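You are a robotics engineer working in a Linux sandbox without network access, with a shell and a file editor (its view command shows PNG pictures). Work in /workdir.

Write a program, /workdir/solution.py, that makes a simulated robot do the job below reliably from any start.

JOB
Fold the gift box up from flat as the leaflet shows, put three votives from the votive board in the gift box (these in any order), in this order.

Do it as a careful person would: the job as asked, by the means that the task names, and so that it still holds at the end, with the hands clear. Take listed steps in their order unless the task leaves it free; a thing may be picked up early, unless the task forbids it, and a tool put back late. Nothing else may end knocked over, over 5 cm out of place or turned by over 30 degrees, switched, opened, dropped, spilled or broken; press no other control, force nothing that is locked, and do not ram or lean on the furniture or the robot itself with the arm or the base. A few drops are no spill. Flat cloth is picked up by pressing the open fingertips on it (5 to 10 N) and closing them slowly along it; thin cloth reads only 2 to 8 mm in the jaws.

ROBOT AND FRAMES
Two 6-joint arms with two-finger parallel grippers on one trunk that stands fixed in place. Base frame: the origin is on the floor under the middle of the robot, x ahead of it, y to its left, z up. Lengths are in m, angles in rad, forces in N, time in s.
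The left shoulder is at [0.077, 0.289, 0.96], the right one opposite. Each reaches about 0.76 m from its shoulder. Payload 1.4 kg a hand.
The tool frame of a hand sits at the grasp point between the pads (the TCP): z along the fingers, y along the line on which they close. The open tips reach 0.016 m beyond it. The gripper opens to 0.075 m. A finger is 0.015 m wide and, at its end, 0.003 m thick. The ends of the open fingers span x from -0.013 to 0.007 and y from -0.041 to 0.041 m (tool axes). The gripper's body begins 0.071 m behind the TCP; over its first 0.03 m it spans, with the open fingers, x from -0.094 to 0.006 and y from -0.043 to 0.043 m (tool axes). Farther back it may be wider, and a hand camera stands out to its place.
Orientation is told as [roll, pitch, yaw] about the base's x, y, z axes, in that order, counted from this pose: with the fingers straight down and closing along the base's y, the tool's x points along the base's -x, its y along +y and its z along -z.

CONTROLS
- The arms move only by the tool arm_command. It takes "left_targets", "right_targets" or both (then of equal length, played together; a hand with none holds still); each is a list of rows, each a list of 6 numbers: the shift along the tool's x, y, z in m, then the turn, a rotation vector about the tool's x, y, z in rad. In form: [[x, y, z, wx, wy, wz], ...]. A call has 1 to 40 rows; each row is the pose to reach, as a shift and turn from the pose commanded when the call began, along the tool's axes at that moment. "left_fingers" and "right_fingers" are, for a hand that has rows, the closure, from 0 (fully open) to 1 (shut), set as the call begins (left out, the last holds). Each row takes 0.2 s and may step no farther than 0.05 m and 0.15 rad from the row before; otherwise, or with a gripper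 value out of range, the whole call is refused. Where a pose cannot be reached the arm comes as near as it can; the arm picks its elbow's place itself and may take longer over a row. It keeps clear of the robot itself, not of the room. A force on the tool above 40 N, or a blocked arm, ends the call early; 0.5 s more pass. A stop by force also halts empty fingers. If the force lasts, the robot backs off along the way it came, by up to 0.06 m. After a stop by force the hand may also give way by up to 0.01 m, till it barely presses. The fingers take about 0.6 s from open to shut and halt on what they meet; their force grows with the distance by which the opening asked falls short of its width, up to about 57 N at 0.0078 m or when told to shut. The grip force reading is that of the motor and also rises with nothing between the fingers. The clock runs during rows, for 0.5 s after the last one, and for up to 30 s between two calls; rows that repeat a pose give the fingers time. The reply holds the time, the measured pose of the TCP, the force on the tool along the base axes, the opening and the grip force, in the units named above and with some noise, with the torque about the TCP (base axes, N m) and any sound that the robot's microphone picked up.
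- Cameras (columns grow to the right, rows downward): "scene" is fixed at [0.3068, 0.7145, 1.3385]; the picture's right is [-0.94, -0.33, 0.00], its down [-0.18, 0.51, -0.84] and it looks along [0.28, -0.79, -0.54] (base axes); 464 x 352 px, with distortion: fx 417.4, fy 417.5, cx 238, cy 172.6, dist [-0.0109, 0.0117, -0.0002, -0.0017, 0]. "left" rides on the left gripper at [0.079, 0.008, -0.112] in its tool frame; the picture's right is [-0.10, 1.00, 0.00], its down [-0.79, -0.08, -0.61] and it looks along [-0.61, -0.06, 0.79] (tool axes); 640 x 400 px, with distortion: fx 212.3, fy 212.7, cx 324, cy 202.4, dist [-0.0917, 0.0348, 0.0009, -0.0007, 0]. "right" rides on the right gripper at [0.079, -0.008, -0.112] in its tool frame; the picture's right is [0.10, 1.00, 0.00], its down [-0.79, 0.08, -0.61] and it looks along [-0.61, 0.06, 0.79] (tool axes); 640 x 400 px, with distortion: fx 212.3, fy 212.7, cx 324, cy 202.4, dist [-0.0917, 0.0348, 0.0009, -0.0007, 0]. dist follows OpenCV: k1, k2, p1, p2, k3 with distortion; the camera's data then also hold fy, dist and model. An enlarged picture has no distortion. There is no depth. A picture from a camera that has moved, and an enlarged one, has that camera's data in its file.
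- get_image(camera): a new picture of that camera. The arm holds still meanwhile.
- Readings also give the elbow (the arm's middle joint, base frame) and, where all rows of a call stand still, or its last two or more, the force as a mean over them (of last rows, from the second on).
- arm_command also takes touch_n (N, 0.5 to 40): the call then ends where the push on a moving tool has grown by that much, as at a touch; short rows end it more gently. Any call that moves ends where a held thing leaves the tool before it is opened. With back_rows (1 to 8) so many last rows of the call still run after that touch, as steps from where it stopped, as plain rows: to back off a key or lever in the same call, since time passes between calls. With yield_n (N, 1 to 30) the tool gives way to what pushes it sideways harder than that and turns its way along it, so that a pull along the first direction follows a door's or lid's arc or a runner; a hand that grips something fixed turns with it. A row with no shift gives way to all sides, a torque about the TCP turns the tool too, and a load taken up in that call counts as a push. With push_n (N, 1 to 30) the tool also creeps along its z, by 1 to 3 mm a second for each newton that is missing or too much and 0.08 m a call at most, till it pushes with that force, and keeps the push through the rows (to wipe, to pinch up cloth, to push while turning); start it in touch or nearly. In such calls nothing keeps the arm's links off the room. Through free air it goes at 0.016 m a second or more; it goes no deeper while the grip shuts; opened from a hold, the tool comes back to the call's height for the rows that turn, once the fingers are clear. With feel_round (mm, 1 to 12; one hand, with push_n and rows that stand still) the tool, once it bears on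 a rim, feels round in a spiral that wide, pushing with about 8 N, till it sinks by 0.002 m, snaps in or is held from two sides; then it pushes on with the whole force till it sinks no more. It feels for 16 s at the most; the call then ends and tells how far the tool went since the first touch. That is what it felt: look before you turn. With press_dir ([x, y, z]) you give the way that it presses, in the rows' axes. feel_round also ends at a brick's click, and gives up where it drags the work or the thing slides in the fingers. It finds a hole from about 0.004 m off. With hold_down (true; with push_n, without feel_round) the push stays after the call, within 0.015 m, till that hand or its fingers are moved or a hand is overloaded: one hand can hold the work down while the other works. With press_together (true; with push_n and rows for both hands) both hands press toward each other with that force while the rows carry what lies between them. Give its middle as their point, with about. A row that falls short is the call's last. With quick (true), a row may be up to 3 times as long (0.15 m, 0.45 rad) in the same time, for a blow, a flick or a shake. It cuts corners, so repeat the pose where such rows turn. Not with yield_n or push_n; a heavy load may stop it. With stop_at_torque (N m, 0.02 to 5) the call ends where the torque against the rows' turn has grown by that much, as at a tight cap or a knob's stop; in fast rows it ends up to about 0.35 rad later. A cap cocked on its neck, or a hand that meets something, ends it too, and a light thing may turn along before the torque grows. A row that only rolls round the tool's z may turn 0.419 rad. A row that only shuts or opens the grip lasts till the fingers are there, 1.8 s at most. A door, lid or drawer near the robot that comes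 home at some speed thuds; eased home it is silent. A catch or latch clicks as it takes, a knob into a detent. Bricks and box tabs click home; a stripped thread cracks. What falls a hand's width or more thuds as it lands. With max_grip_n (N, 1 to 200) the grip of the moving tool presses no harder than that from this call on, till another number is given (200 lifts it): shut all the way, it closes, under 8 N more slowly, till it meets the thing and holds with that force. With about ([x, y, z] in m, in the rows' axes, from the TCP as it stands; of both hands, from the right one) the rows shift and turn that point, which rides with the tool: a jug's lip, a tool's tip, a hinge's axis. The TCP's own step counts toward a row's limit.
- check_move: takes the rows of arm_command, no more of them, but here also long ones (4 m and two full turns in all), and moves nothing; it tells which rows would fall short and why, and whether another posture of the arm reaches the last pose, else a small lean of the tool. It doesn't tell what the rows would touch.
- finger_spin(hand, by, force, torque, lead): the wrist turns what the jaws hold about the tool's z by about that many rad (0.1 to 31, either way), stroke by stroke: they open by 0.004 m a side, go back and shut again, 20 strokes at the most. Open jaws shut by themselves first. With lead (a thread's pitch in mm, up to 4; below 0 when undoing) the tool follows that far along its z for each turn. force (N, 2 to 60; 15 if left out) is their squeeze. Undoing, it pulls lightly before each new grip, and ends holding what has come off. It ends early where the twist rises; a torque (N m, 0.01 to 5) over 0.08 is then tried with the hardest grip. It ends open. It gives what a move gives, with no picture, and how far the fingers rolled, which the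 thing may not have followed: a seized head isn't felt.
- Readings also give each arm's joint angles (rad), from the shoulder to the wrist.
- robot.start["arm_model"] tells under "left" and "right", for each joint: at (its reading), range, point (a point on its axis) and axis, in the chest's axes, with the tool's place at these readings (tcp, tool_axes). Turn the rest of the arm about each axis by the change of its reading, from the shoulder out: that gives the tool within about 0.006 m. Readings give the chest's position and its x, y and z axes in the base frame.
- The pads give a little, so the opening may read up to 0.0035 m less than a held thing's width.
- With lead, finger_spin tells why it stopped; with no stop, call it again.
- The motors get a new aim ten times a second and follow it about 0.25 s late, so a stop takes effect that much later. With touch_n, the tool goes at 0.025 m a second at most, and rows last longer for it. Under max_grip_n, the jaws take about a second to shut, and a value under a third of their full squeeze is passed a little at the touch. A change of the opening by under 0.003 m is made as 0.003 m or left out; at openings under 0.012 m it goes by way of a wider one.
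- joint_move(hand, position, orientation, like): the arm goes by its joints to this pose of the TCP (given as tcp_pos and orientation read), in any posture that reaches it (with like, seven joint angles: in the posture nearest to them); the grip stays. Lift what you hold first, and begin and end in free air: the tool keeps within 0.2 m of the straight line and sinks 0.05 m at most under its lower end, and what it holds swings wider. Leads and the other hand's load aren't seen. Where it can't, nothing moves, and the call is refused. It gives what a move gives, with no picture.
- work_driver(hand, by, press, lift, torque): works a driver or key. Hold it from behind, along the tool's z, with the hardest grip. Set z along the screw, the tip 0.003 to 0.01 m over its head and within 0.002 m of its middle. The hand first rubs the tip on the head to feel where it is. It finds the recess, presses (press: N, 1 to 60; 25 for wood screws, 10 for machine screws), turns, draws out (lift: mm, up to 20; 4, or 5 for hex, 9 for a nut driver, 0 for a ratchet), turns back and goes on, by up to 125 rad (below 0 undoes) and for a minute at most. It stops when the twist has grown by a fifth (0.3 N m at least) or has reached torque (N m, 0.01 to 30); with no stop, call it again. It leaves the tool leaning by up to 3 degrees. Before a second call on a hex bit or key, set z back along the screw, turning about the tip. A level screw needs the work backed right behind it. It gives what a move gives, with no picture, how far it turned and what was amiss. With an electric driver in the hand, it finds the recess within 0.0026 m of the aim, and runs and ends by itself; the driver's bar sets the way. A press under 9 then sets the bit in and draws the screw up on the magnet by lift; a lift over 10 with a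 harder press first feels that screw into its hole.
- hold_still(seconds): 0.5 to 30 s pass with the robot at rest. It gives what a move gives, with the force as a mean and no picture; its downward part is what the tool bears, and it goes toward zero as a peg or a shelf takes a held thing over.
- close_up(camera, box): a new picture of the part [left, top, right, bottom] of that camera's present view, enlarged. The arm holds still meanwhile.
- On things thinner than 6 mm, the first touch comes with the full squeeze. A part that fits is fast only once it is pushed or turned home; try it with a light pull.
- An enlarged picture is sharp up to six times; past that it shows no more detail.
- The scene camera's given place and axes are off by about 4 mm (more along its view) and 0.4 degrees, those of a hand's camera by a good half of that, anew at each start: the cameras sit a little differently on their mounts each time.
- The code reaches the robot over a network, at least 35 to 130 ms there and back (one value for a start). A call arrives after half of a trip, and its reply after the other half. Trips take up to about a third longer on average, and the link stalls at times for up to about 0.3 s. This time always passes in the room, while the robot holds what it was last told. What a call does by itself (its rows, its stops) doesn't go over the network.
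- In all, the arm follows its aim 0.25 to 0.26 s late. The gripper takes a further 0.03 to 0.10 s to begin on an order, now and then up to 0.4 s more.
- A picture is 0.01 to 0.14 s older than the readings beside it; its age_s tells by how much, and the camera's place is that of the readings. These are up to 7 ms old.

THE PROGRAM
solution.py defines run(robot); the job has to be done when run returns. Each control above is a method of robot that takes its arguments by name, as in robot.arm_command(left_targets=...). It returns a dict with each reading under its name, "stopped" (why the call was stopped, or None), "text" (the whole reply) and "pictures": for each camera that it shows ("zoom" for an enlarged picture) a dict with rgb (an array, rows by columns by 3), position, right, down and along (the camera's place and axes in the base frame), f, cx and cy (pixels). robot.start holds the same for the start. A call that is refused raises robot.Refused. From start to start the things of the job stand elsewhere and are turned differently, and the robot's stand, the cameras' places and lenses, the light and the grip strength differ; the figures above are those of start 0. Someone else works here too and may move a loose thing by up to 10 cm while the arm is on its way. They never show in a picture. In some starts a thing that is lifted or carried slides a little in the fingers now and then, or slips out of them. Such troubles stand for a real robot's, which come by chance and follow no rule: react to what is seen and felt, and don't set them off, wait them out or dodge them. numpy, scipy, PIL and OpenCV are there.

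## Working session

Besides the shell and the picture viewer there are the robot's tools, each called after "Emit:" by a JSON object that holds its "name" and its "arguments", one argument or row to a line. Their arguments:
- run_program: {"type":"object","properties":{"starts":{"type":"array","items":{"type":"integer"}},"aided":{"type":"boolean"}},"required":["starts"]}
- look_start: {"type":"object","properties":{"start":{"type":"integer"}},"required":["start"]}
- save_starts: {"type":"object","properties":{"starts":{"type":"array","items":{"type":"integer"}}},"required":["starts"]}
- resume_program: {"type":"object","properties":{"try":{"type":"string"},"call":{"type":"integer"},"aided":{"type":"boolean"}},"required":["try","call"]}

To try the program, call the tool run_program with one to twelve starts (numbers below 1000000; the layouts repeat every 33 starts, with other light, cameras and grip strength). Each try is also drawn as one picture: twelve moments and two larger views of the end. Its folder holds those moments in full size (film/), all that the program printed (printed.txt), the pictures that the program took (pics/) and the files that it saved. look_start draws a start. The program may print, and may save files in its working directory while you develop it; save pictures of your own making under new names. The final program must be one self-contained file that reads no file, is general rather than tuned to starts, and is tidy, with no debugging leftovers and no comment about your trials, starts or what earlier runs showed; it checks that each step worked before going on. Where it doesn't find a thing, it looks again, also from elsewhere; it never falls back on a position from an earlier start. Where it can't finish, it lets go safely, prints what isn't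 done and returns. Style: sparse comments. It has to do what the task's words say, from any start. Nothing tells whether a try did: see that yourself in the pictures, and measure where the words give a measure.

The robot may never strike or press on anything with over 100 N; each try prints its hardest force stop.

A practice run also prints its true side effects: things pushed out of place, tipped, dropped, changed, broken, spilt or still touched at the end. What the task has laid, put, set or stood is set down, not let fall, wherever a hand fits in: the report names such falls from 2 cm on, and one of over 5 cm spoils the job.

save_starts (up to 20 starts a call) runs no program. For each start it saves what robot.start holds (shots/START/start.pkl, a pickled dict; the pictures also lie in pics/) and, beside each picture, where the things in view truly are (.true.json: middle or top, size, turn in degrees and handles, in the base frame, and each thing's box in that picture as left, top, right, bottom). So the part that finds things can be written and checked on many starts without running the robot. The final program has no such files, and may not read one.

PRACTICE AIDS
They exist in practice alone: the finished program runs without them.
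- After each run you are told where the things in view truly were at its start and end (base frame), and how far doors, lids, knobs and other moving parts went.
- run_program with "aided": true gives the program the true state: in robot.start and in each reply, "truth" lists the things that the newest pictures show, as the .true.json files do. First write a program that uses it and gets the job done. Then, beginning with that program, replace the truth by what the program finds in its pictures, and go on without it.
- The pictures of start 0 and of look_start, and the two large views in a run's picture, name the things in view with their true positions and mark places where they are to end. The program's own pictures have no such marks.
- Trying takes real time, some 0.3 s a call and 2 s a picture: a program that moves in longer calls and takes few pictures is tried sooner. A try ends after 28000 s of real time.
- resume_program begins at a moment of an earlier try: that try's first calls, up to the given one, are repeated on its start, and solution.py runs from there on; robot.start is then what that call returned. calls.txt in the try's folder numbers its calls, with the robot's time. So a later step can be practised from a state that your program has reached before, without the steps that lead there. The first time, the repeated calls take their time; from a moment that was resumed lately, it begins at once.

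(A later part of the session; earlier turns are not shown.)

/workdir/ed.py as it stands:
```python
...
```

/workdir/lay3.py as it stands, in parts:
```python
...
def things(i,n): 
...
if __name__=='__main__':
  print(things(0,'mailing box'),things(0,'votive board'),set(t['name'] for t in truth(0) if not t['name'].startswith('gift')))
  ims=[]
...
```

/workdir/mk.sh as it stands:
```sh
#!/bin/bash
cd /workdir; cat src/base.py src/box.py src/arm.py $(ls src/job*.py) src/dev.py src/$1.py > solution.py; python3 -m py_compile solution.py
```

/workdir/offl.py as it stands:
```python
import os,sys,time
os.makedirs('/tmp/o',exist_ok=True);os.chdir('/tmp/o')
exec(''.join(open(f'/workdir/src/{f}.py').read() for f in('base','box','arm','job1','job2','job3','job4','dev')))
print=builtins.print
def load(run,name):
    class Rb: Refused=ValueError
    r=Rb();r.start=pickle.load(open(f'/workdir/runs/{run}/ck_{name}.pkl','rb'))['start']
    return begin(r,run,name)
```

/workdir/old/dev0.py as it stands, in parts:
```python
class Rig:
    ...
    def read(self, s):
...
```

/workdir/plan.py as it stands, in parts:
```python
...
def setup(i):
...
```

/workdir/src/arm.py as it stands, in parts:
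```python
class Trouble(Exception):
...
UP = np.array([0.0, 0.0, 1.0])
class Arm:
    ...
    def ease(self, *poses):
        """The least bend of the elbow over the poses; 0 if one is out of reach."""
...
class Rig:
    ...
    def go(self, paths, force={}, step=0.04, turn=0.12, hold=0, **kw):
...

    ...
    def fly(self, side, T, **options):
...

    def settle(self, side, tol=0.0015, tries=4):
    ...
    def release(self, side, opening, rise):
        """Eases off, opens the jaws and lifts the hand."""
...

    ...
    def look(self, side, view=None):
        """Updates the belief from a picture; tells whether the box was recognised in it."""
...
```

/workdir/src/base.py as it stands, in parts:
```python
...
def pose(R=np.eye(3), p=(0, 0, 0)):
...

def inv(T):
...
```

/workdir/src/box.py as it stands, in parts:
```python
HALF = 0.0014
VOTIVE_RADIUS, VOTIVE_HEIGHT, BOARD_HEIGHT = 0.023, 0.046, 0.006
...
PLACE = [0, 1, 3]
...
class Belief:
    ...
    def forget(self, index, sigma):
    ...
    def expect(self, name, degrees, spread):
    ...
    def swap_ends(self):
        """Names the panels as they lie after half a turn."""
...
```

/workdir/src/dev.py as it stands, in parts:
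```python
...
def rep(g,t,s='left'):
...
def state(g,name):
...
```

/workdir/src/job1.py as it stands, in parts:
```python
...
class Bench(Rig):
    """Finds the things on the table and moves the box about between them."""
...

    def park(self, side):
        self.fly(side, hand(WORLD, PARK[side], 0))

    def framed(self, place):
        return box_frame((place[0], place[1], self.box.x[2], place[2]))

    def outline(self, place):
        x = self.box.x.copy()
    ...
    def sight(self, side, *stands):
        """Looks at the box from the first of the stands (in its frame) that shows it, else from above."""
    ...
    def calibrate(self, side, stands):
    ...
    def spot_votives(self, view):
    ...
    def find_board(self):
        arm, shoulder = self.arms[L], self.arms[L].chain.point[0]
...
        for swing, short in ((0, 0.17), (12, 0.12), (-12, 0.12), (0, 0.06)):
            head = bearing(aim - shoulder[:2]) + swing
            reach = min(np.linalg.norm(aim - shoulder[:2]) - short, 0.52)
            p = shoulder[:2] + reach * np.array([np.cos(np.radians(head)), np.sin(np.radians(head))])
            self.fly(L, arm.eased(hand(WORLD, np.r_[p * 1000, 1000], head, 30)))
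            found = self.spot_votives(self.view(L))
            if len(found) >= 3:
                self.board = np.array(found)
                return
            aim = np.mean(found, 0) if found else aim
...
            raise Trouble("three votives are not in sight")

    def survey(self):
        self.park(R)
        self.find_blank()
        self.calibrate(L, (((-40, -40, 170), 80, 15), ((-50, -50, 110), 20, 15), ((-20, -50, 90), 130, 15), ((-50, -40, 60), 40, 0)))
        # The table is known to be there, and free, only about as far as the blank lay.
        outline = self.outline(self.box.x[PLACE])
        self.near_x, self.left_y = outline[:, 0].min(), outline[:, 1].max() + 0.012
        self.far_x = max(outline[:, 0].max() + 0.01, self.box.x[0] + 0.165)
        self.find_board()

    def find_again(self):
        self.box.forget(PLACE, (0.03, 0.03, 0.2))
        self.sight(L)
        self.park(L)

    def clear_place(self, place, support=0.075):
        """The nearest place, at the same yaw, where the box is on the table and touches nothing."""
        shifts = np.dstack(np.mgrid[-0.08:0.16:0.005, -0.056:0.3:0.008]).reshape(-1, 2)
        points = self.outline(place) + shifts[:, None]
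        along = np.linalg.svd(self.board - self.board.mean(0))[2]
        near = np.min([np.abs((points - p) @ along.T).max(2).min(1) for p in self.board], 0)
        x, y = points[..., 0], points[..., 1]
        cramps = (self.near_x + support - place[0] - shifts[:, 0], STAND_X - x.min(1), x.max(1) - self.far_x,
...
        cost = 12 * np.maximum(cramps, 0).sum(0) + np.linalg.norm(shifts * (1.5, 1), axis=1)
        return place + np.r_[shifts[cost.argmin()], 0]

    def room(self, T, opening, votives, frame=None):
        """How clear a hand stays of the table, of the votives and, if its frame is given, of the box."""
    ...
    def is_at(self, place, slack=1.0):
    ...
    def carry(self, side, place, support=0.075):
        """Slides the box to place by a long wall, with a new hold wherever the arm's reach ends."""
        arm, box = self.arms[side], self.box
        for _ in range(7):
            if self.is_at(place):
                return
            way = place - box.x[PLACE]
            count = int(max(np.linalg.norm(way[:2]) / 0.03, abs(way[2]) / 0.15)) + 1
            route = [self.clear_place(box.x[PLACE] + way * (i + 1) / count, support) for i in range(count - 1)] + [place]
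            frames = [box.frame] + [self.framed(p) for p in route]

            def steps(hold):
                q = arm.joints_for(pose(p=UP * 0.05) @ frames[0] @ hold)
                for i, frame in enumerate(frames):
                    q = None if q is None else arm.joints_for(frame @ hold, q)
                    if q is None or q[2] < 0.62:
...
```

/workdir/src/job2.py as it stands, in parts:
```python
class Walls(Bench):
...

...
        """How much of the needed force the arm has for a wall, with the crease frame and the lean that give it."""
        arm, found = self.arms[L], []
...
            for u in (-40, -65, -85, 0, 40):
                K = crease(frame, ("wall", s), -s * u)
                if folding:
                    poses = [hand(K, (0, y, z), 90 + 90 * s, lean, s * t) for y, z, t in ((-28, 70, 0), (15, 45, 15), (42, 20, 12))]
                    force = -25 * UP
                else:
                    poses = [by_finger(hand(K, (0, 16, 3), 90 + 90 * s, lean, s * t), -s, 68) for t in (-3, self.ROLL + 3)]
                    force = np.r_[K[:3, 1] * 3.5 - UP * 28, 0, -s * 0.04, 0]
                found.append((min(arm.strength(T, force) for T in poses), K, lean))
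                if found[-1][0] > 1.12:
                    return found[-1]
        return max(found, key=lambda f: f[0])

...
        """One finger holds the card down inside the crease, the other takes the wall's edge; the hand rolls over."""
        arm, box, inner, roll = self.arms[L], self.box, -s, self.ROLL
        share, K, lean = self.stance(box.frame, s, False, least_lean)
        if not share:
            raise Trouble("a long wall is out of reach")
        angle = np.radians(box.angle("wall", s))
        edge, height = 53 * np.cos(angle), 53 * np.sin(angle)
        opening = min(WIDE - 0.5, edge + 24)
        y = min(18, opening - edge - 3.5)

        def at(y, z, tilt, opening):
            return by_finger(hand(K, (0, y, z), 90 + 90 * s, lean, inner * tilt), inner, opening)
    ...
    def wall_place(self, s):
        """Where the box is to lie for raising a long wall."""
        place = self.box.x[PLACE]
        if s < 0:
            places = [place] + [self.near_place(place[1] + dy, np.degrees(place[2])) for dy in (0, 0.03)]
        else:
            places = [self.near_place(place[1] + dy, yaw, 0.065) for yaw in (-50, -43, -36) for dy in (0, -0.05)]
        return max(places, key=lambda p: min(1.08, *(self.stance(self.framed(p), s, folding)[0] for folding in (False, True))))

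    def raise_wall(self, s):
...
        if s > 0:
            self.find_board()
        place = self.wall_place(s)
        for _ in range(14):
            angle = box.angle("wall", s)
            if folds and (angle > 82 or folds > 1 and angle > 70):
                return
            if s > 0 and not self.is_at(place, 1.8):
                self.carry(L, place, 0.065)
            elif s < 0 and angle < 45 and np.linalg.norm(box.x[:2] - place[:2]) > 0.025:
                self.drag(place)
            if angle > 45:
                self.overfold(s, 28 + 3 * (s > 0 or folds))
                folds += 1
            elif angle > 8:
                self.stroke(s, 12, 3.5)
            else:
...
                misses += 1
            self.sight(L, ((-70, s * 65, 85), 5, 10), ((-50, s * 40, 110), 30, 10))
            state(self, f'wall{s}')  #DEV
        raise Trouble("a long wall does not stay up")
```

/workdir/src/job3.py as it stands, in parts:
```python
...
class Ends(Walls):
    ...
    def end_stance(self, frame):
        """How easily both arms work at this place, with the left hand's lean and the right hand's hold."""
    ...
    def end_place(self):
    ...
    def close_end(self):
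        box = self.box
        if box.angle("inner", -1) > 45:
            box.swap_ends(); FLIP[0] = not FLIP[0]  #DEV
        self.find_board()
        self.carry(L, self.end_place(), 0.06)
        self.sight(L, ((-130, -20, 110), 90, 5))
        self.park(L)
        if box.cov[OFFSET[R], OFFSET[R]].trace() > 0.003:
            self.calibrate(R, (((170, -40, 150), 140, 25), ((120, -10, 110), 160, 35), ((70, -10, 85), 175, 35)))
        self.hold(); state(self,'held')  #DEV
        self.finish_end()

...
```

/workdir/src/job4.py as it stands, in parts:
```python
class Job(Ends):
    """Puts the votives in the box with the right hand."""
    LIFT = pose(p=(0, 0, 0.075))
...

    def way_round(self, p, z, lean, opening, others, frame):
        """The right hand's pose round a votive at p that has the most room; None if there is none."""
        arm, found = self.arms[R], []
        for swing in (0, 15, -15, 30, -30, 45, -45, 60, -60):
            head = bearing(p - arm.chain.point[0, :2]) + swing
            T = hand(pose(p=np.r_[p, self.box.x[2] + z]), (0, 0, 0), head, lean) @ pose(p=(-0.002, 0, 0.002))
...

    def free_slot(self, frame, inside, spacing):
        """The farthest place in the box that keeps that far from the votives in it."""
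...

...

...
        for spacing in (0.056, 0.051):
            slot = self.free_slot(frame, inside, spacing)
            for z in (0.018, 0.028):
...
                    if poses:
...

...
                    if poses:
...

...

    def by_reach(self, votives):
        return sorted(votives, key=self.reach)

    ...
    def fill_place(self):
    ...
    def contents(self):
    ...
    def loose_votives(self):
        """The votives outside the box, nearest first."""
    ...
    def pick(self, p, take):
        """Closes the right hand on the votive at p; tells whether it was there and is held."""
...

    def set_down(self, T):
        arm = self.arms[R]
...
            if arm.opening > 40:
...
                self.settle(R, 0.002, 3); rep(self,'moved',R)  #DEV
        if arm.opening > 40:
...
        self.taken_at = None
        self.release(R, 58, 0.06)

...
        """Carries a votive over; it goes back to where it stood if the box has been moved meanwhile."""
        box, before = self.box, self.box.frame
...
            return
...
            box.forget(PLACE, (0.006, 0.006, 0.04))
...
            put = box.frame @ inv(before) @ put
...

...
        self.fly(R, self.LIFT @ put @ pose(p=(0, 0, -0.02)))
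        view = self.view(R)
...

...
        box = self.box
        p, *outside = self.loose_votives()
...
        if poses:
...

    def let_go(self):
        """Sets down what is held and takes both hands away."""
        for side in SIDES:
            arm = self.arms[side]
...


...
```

```bash
cd /workdir
python3 - <<'E'
def sub(f,*pairs):
    s=open(f).read()
    for a,b in pairs:
        assert s.count(a)==1,(f,a,s.count(a));s=s.replace(a,b)
    open(f,'w').write(s)
open('ed.py','w').write('''def sub(f,*pairs):
    f='/workdir/src/'+f+'.py';s=open(f).read()
    for a,b in pairs:
        assert s.count(a)==1,(f,a,s.count(a));s=s.replace(a,b)
    open(f,'w').write(s)
def block(f,start,stop,new):
    f='/workdir/src/'+f+'.py';s=open(f).read();i=s.index(start);j=s.index(stop,i+1) if stop else len(s)
    open(f,'w').write(s[:i]+new+s[j:])
''')
from ed import *
sub('job2',
('''    def stance(self, frame, s, folding):''','''    def stance(self, frame, s, folding, least_lean=4):'''),
('''        for lean in (3, -6, 10, 18):''','''        for lean in (3, -6, 10, 18) if folding else (least_lean, 11, 18):'''),
('''    def stroke(self, s, squeeze, thrust):''','''    def stroke(self, s, squeeze, thrust, least_lean=4):'''),
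('''self.stance(box.frame, s, False)
''','''self.stance(box.frame, s, False, least_lean)
'''),
('''for yaw in (-50, -42) for dy''','''for yaw in (-50, -43, -36) for dy'''),
('''        box, folds, squeeze = self.box, 0, 14
''','''        box, folds, misses = self.box, 0, 0
'''),
('''                squeeze = min(squeeze + 3, 24)
                self.stroke(s, squeeze, 6)
''','''                self.stroke(s, 17 + 3 * min(misses, 2), 6, (4, 8, 11)[misses % 3])
                misses += 1
'''),
('''        place = self.wall_place(s)
        for _ in range(14):''','''        if s > 0:
            self.find_board()
        place = self.wall_place(s)
        for _ in range(14):'''))
sub('job1',
('''        self.sight(L)

    def clear_place''','''        self.sight(L)
        self.park(L)

    def clear_place'''),
('''0.6 * (y.max(1) - self.left_y), 0.058 - near)''','''0.6 * (y.max(1) - self.left_y), 0.056 - near, 0.3 * (0.074 - near))'''),
('''abs(way[2]) / 0.2)) + 1''','''abs(way[2]) / 0.15)) + 1'''),
('''        aim = self.box.x[:2] - (0, 0.33)
''','''        aim = self.box.x[:2] - (0, 0.33) if self.board is None else self.board.mean(0)
'''),
('''        raise Trouble("three votives are not in sight")
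''','''        if self.board is None:
            raise Trouble("three votives are not in sight")
'''),
('''moves the box about between them."""
''','''moves the box about between them."""
    board = None
'''))
sub('job3',
('''        self.carry(L, self.end_place(), 0.06)
''','''        self.find_board()
        self.carry(L, self.end_place(), 0.06)
'''))
block('job4','    def transfer_plan','    def by_reach','''    def poses(self, p, goal, floor, z, lean, others, frame):
        """The hand's poses for taking the votive at p and for setting it down at goal; None if either has no room."""
        take = self.way_round(p, BOARD_HEIGHT + z, lean, 70, others, frame)
        put = None if take is None else self.way_round(goal, floor + z, lean, 58, others, frame)
        return None if put is None else (take, put)

    def transfer_plan(self, p, outside, inside, frame, leans=(12, 22, 30, 36, 42)):
        """The easiest way to take a votive into the box: its cost, its place there and the two poses."""
        for spacing in (0.056, 0.051):
            slot = self.free_slot(frame, inside, spacing)
            for z in (0.018, 0.028):
                for lean in leans:
                    poses = self.poses(p, slot, 2 * HALF, z, lean, outside + inside, frame)
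                    if poses:
                        return lean + 1000 * z - 4000 * spacing, slot, poses
        return 0, slot, None

    def nearer_plan(self, p, others):
        """The two poses for moving a far votive to an empty place on the board."""
        for spot in self.by_reach(list(self.board)):
            if self.reach(spot) < self.reach(p) - 0.04 and all(np.linalg.norm(spot - q) > 0.06 for q in others):
                for lean in (30, 42, 47, 52, 57):
                    poses = self.poses(p, spot, BOARD_HEIGHT, 0.028, lean, others, self.box.frame)
                    if poses:
                        return poses

    def reach(self, p):
        return np.linalg.norm(p - self.arms[R].chain.point[0, :2])

''')
block('job4','    def set_down','    def let_go','''    def set_down(self, T):
        arm = self.arms[R]
        for rise, step in ((self.LIFT[2, 3], 0.02), (0.012, 0.015), (0.003, 0.004)):
            if arm.opening > 40:
                self.go({R: pose(p=UP * rise) @ T}, step=step)
                self.settle(R, 0.002, 3); rep(self,'moved',R)  #DEV
        if arm.opening > 40:
            self.go({R: T}, {R: -2 * UP}, step=0.002); rep(self,'put',R)  #DEV
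        self.taken_at = None
        self.release(R, 58, 0.06)

    def transfer(self, p, take, put, into_box):
        """Carries a votive over; it goes back to where it stood if the box has been moved meanwhile."""
        box, before = self.box, self.box.frame
        if not self.pick(p, take):
            return
        arrived = not self.go({R: [self.LIFT @ self.taken_at, self.LIFT @ put]}, step=0.025)["stopped"]
        if arrived and into_box:
            box.forget(PLACE, (0.006, 0.006, 0.04))
            arrived = self.look(R) and np.linalg.norm((box.frame - before)[:3, 3]) < 0.025
            put = box.frame @ inv(before) @ put
        self.set_down(put if arrived and self.arms[R].ease(put, self.LIFT @ put) else self.taken_at)

    def look_over(self, put, inside):
        """Places the box and the votives in it anew, with the arm much as it will be in setting one down."""
        self.fly(R, self.LIFT @ put @ pose(p=(0, 0, -0.02)))
        view = self.view(R)
        self.box.forget(PLACE, (0.006, 0.006, 0.02))
        seen = self.spot_votives(view) if self.look(R, view) else []
        return [next((s for s in seen if np.linalg.norm(s - q) < 0.02), q) for q in inside]

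    def move_next(self, inside):
        box = self.box
        p, *outside = self.loose_votives()
        poses = self.transfer_plan(p, outside, inside, box.frame)[2]
        if poses:
            inside = self.look_over(poses[1], inside)
            poses = self.transfer_plan(p, outside, inside, box.frame)[2]
        detour = None if poses else self.nearer_plan(p, outside + inside)
        poses = poses or detour or self.transfer_plan(p, outside, inside, box.frame, (47, 52))[2]
        if not poses:
            raise Trouble("a votive is out of reach")
        self.transfer(p, *poses, into_box=not detour)

    def fill(self):
        if not self.filling:
            self.find_board()
            self.park(L)
            self.carry(R, self.fill_place(), 0.06)
            self.filling = True
        self.calibrate(R, (((70, -50, 190), 140, 20), ((90, -20, 110), 165, 45), ((30, -50, 105), 120, 35), ((-10, 0, 100), 175, 15)))
        for _ in range(8):
            inside = self.contents(); state(self,'fill')  #DEV
            if len(inside) >= 3:
                return
            self.move_next(inside)
        raise Trouble("the votives are not all in the box")

''')
sub('job4',('''key=lambda p: np.linalg.norm(p - self.arms[R].chain.point[0, :2]))''','key=self.reach)'),
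("    taken_at = None\n\n    def way","    taken_at, filling = None, False\n\n    def way"))
E
cat > plan3.py <<'E'
from plan import *
def gap(g,place,i):
    v=np.array([t['centre'][:2] for t in things(i,'votive')]);c=v.mean(0);A=np.linalg.svd(v-c)[2]
    d=np.abs((g.outline(place)-c)@A.T)-(.13,.045);b=np.linalg.norm(np.maximum(d,0),axis=1).min()+min(d.max(1).min(),0)
    m=things(i,'mailing box');mm=9
    if m:
        a=np.radians(m[0]['yaw']);A=np.array([[np.cos(a),np.sin(a)],[-np.sin(a),np.cos(a)]])
        d=np.abs((g.outline(place)-m[0]['centre'][:2])@A.T)-np.array(m[0]['size'][:2])/2;mm=np.linalg.norm(np.maximum(d,0),axis=1).min()+min(d.max(1).min(),0)
    return b,mm
def route(g,place,i,support=.06):
    box=g.box;way=place-box.x[PLACE];count=int(max(np.linalg.norm(way[:2])/.03,abs(way[2])/.15))+1
    r=[box.x[PLACE]]+[g.clear_place(box.x[PLACE]+way*(k+1)/count,support) for k in range(count-1)]+[place]
    G=np.min([gap(g,a+s*(b-a),i) for a,b in zip(r,r[1:]) for s in(.5,1)],0);box.x[PLACE]=place
    return f'{f(place)}[{G[0]*1e3:.0f},{min(G[1]*1e3,99):.0f}]'
for i in (map(int,sys.argv[1:]) if sys.argv[1:] else range(33)):
    g=setup(i);box=g.box;t=time.time();s=f'{i}'
    for w in(-1,1):
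        p=g.wall_place(w);s+=' '+(route(g,p,i) if not g.is_at(p) else 'stay')+'%.2f/%.0f'%g.stance(g.framed(p),w,0)[::2]
        box.expect(('wall',w),90,1)
        for e in(-1,1): box.expect(('ear',w,e),-30,1)
    for k in range(2):
        p=g.end_place();s+=' '+route(g,p,i)+f'{g.end_stance(g.framed(p))[0]:.1f}'
        for n in('outer','top','inner'): box.expect((n,-1),90,1)
        for w in(-1,1): box.expect(('ear',w,-1),90,1)
        if not k: box.swap_ends()
    p=g.fill_place();s+=' '+route(g,p,i);frame=box.frame;out=g.by_reach(g.board);ins=[]
    while out:
        v=out.pop(0);c,slot,poses=g.transfer_plan(v,out,ins,frame)
        if not poses:
            poses=g.nearer_plan(v,out+ins);s+=' via'+(f'{np.degrees(np.arccos(-poses[0][2,2])):.0f}' if poses else 'NONE')
            if poses: c,slot,poses=g.transfer_plan(poses[1][:2,3],out,ins,frame)
        s+=f' {np.degrees(np.arccos(-poses[0][2,2])):.0f}' if poses else ' NONE';ins.append(slot)
    print(s.replace('0.','.'),flush=True)
E
./mk.sh main; (python3 plan3.py $(seq 0 16) > /tmp/p1 & python3 plan3.py $(seq 17 32) > /tmp/p2; wait); cat /tmp/p1 /tmp/p2
```

```text
0 (.45 .10 -117)[73,99]1.31/4 (.44 .10 -50)[65,99]1.12/4 (.43 .06 -78)[30,99]2.2 (.43 .04 -78)[31,99]2.2 (.44 .00 -92)[72,99] 22 22 42
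1 stay1.42/4 (.38 .14 -50)[84,99]1.35/4 (.38 .10 -88)[52,99]2.2 (.38 .10 -88)[47,99]2.2 (.38 .06 -92)[115,99] 22 12 22
2 stay1.64/4 (.37 .19 -50)[52,99]1.30/4 (.41 .15 -68)[30,99]2.2 (.37 .10 -88)[24,99]2.2 (.37 .08 -92)[30,99] 22 12 12
3 stay1.29/4 (.39 .12 -50)[29,99]1.31/4 (.38 .11 -78)[27,99]2.2 (.39 .04 -88)[30,99]2.2 (.40 .06 -92)[72,99] 22 12 12
4 stay1.37/4 (.37 .12 -50)[129,99]1.40/4 (.37 .04 -88)[56,99]2.2 (.37 .04 -88)[55,99]2.2 (.37 -.06 -92)[59,99] 12 12 30
5 stay1.32/4 (.44 .25 -36)[30,99]1.14/4 (.44 .18 -78)[-3,99]2.2 (.44 .17 -78)[19,99]2.2 (.45 .00 -92)[25,99] 22 30 36
6 stay1.29/4 (.44 .21 -43)[59,99]1.13/4 (.44 .23 -78)[29,99]2.1 (.43 .16 -78)[24,99]2.2 (.45 .14 -92)[37,99] viaNONE NONE 30 22
7 (.44 .25 -104)[29,99]1.41/4 (.43 .25 -43)[30,99]1.10/4 (.44 .25 -78)[29,99]2.1 (.44 .16 -88)[27,99]2.2 (.44 .15 -92)[39,99] viaNONE NONE 30 22
8 stay1.38/4 (.40 .16 -50)[42,99]1.23/4 (.39 .14 -78)[28,99]2.2 (.40 .10 -88)[30,99]2.2 (.41 .06 -92)[47,99] 22 22 36
9 (.49 .20 -86)[50,99]1.28/4 (.48 .15 -43)[30,99]1.15/4 (.47 .18 -78)[29,99]2.1 (.47 .10 -68)[30,99]2.2 (.48 .08 -92)[32,99] 36 30 22
10 stay1.27/4 (.43 .08 -50)[15,99]1.15/4 (.42 .09 -68)[20,99]2.2 (.42 .04 -68)[25,99]2.2 (.44 -.01 -92)[29,99] 12 12 22
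11 stay1.37/4 (.39 .25 -50)[73,99]1.09/4 (.40 .21 -88)[35,99]2.2 (.40 .16 -88)[28,99]2.2 (.40 .12 -92)[59,99] 30 22 12
12 stay1.38/4 (.39 .19 -50)[34,99]1.19/4 (.39 .18 -68)[27,99]2.2 (.40 .10 -88)[27,99]2.2 (.40 .08 -92)[28,99] 22 12 22
13 stay1.36/4 (.40 .21 -50)[29,99]1.13/4 (.40 .24 -78)[29,99]2.1 (.41 .16 -88)[27,99]2.2 (.41 .13 -92)[29,99] 36 22 22
14 stay1.21/18 (.46 .07 -50)[96,99]1.16/4 (.45 .04 -68)[69,99]2.2 (.45 .04 -68)[60,99]2.2 (.46 .00 -92)[131,99] 22 12 22
15 stay1.36/4 (.41 .19 -50)[86,99]1.15/4 (.44 .16 -68)[29,99]2.2 (.41 .10 -88)[18,99]2.2 (.41 .12 -92)[69,99] 30 22 22
16 stay1.32/4 (.41 .13 -50)[120,99]1.21/4 (.42 .05 -88)[37,99]2.2 (.42 .04 -88)[32,99]2.2 (.42 .00 -92)[90,99] 12 22 36
17 stay1.30/4 (.37 .12 -50)[16,99]1.41/4 (.39 .12 -68)[28,99]2.2 (.37 .04 -88)[20,99]2.2 (.37 .06 -92)[55,99] 22 12 12
18 stay1.27/4 (.45 .19 -43)[29,99]1.15/4 (.45 .16 -68)[30,99]2.2 (.45 .10 -78)[30,99]2.2 (.46 .06 -92)[31,99] 30 22 22
19 stay1.30/4 (.41 .12 -50)[31,99]1.21/4 (.41 .12 -68)[29,99]2.2 (.42 .04 -88)[27,99]2.2 (.42 .06 -92)[68,99] 22 12 30
20 stay1.37/4 (.37 .12 -50)[65,99]1.41/4 (.37 .08 -88)[33,99]2.2 (.37 .04 -88)[38,99]2.2 (.37 .06 -92)[105,99] 22 12 30
21 stay1.31/11 (.44 .06 -50)[52,99]1.17/4 (.43 .04 -68)[39,99]2.2 (.43 .04 -68)[38,99]2.2 (.45 .00 -92)[101,99] 22 12 22
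22 (.44 .07 -107)[55,99]1.28/4 (.43 .07 -50)[56,99]1.15/4 (.42 .04 -68)[27,99]2.2 (.42 .04 -68)[30,99]2.2 (.44 .00 -92)[94,99] 22 12 22
23 stay1.32/11 (.37 .02 -50)[21,99]1.37/4 (.37 .03 -68)[31,99]2.2 (.37 .03 -68)[32,99]2.2 (.37 -.06 -92)[49,99] 12 12 12
24 stay1.43/4 (.37 .12 -50)[35,99]1.41/4 (.37 .10 -68)[29,99]2.2 (.37 .04 -88)[27,99]2.2 (.37 .06 -92)[75,99] 22 12 12
25 stay1.31/4 (.38 .14 -50)[14,99]1.32/4 (.40 .15 -78)[12,99]2.2 (.39 .10 -88)[21,99]2.2 (.39 .06 -92)[31,99] 22 12 12
26 stay1.29/4 (.37 .02 -50)[59,99]1.37/4 (.37 .02 -68)[71,99]2.2 (.37 .02 -68)[71,99]2.2 (.37 -.06 -92)[100,99] 12 12 22
27 stay1.57/4 (.36 .21 -50)[95,99]1.27/4 (.37 .16 -88)[35,99]2.2 (.37 .16 -88)[35,99]2.2 (.37 .06 -92)[47,99] 22 12 12
28 stay1.30/4 (.42 .17 -50)[46,99]1.13/4 (.43 .14 -88)[27,99]2.2 (.43 .10 -88)[27,99]2.2 (.43 .04 -92)[33,99] 22 30 via47 12
29 stay1.28/4 (.45 .16 -50)[20,99]1.10/4 (.44 .14 -78)[27,99]2.2 (.44 .10 -78)[28,99]2.2 (.46 .06 -92)[50,99] 30 22 30
30 stay1.46/4 (.37 .19 -50)[62,99]1.30/4 (.36 .14 -88)[30,99]2.2 (.37 .10 -88)[26,99]2.2 (.37 .06 -92)[46,99] 22 12 22
31 stay1.28/4 (.43 .14 -50)[44,99]1.12/4 (.42 .12 -68)[28,99]2.2 (.44 .10 -88)[28,99]2.2 (.44 .02 -92)[31,99] 22 22 36
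32 stay1.35/4 (.38 .18 -50)[14,99]1.30/4 (.36 .16 -78)[22,99]2.2 (.37 .10 -88)[25,99]2.2 (.37 .07 -92)[35,99] 22 12 12
```

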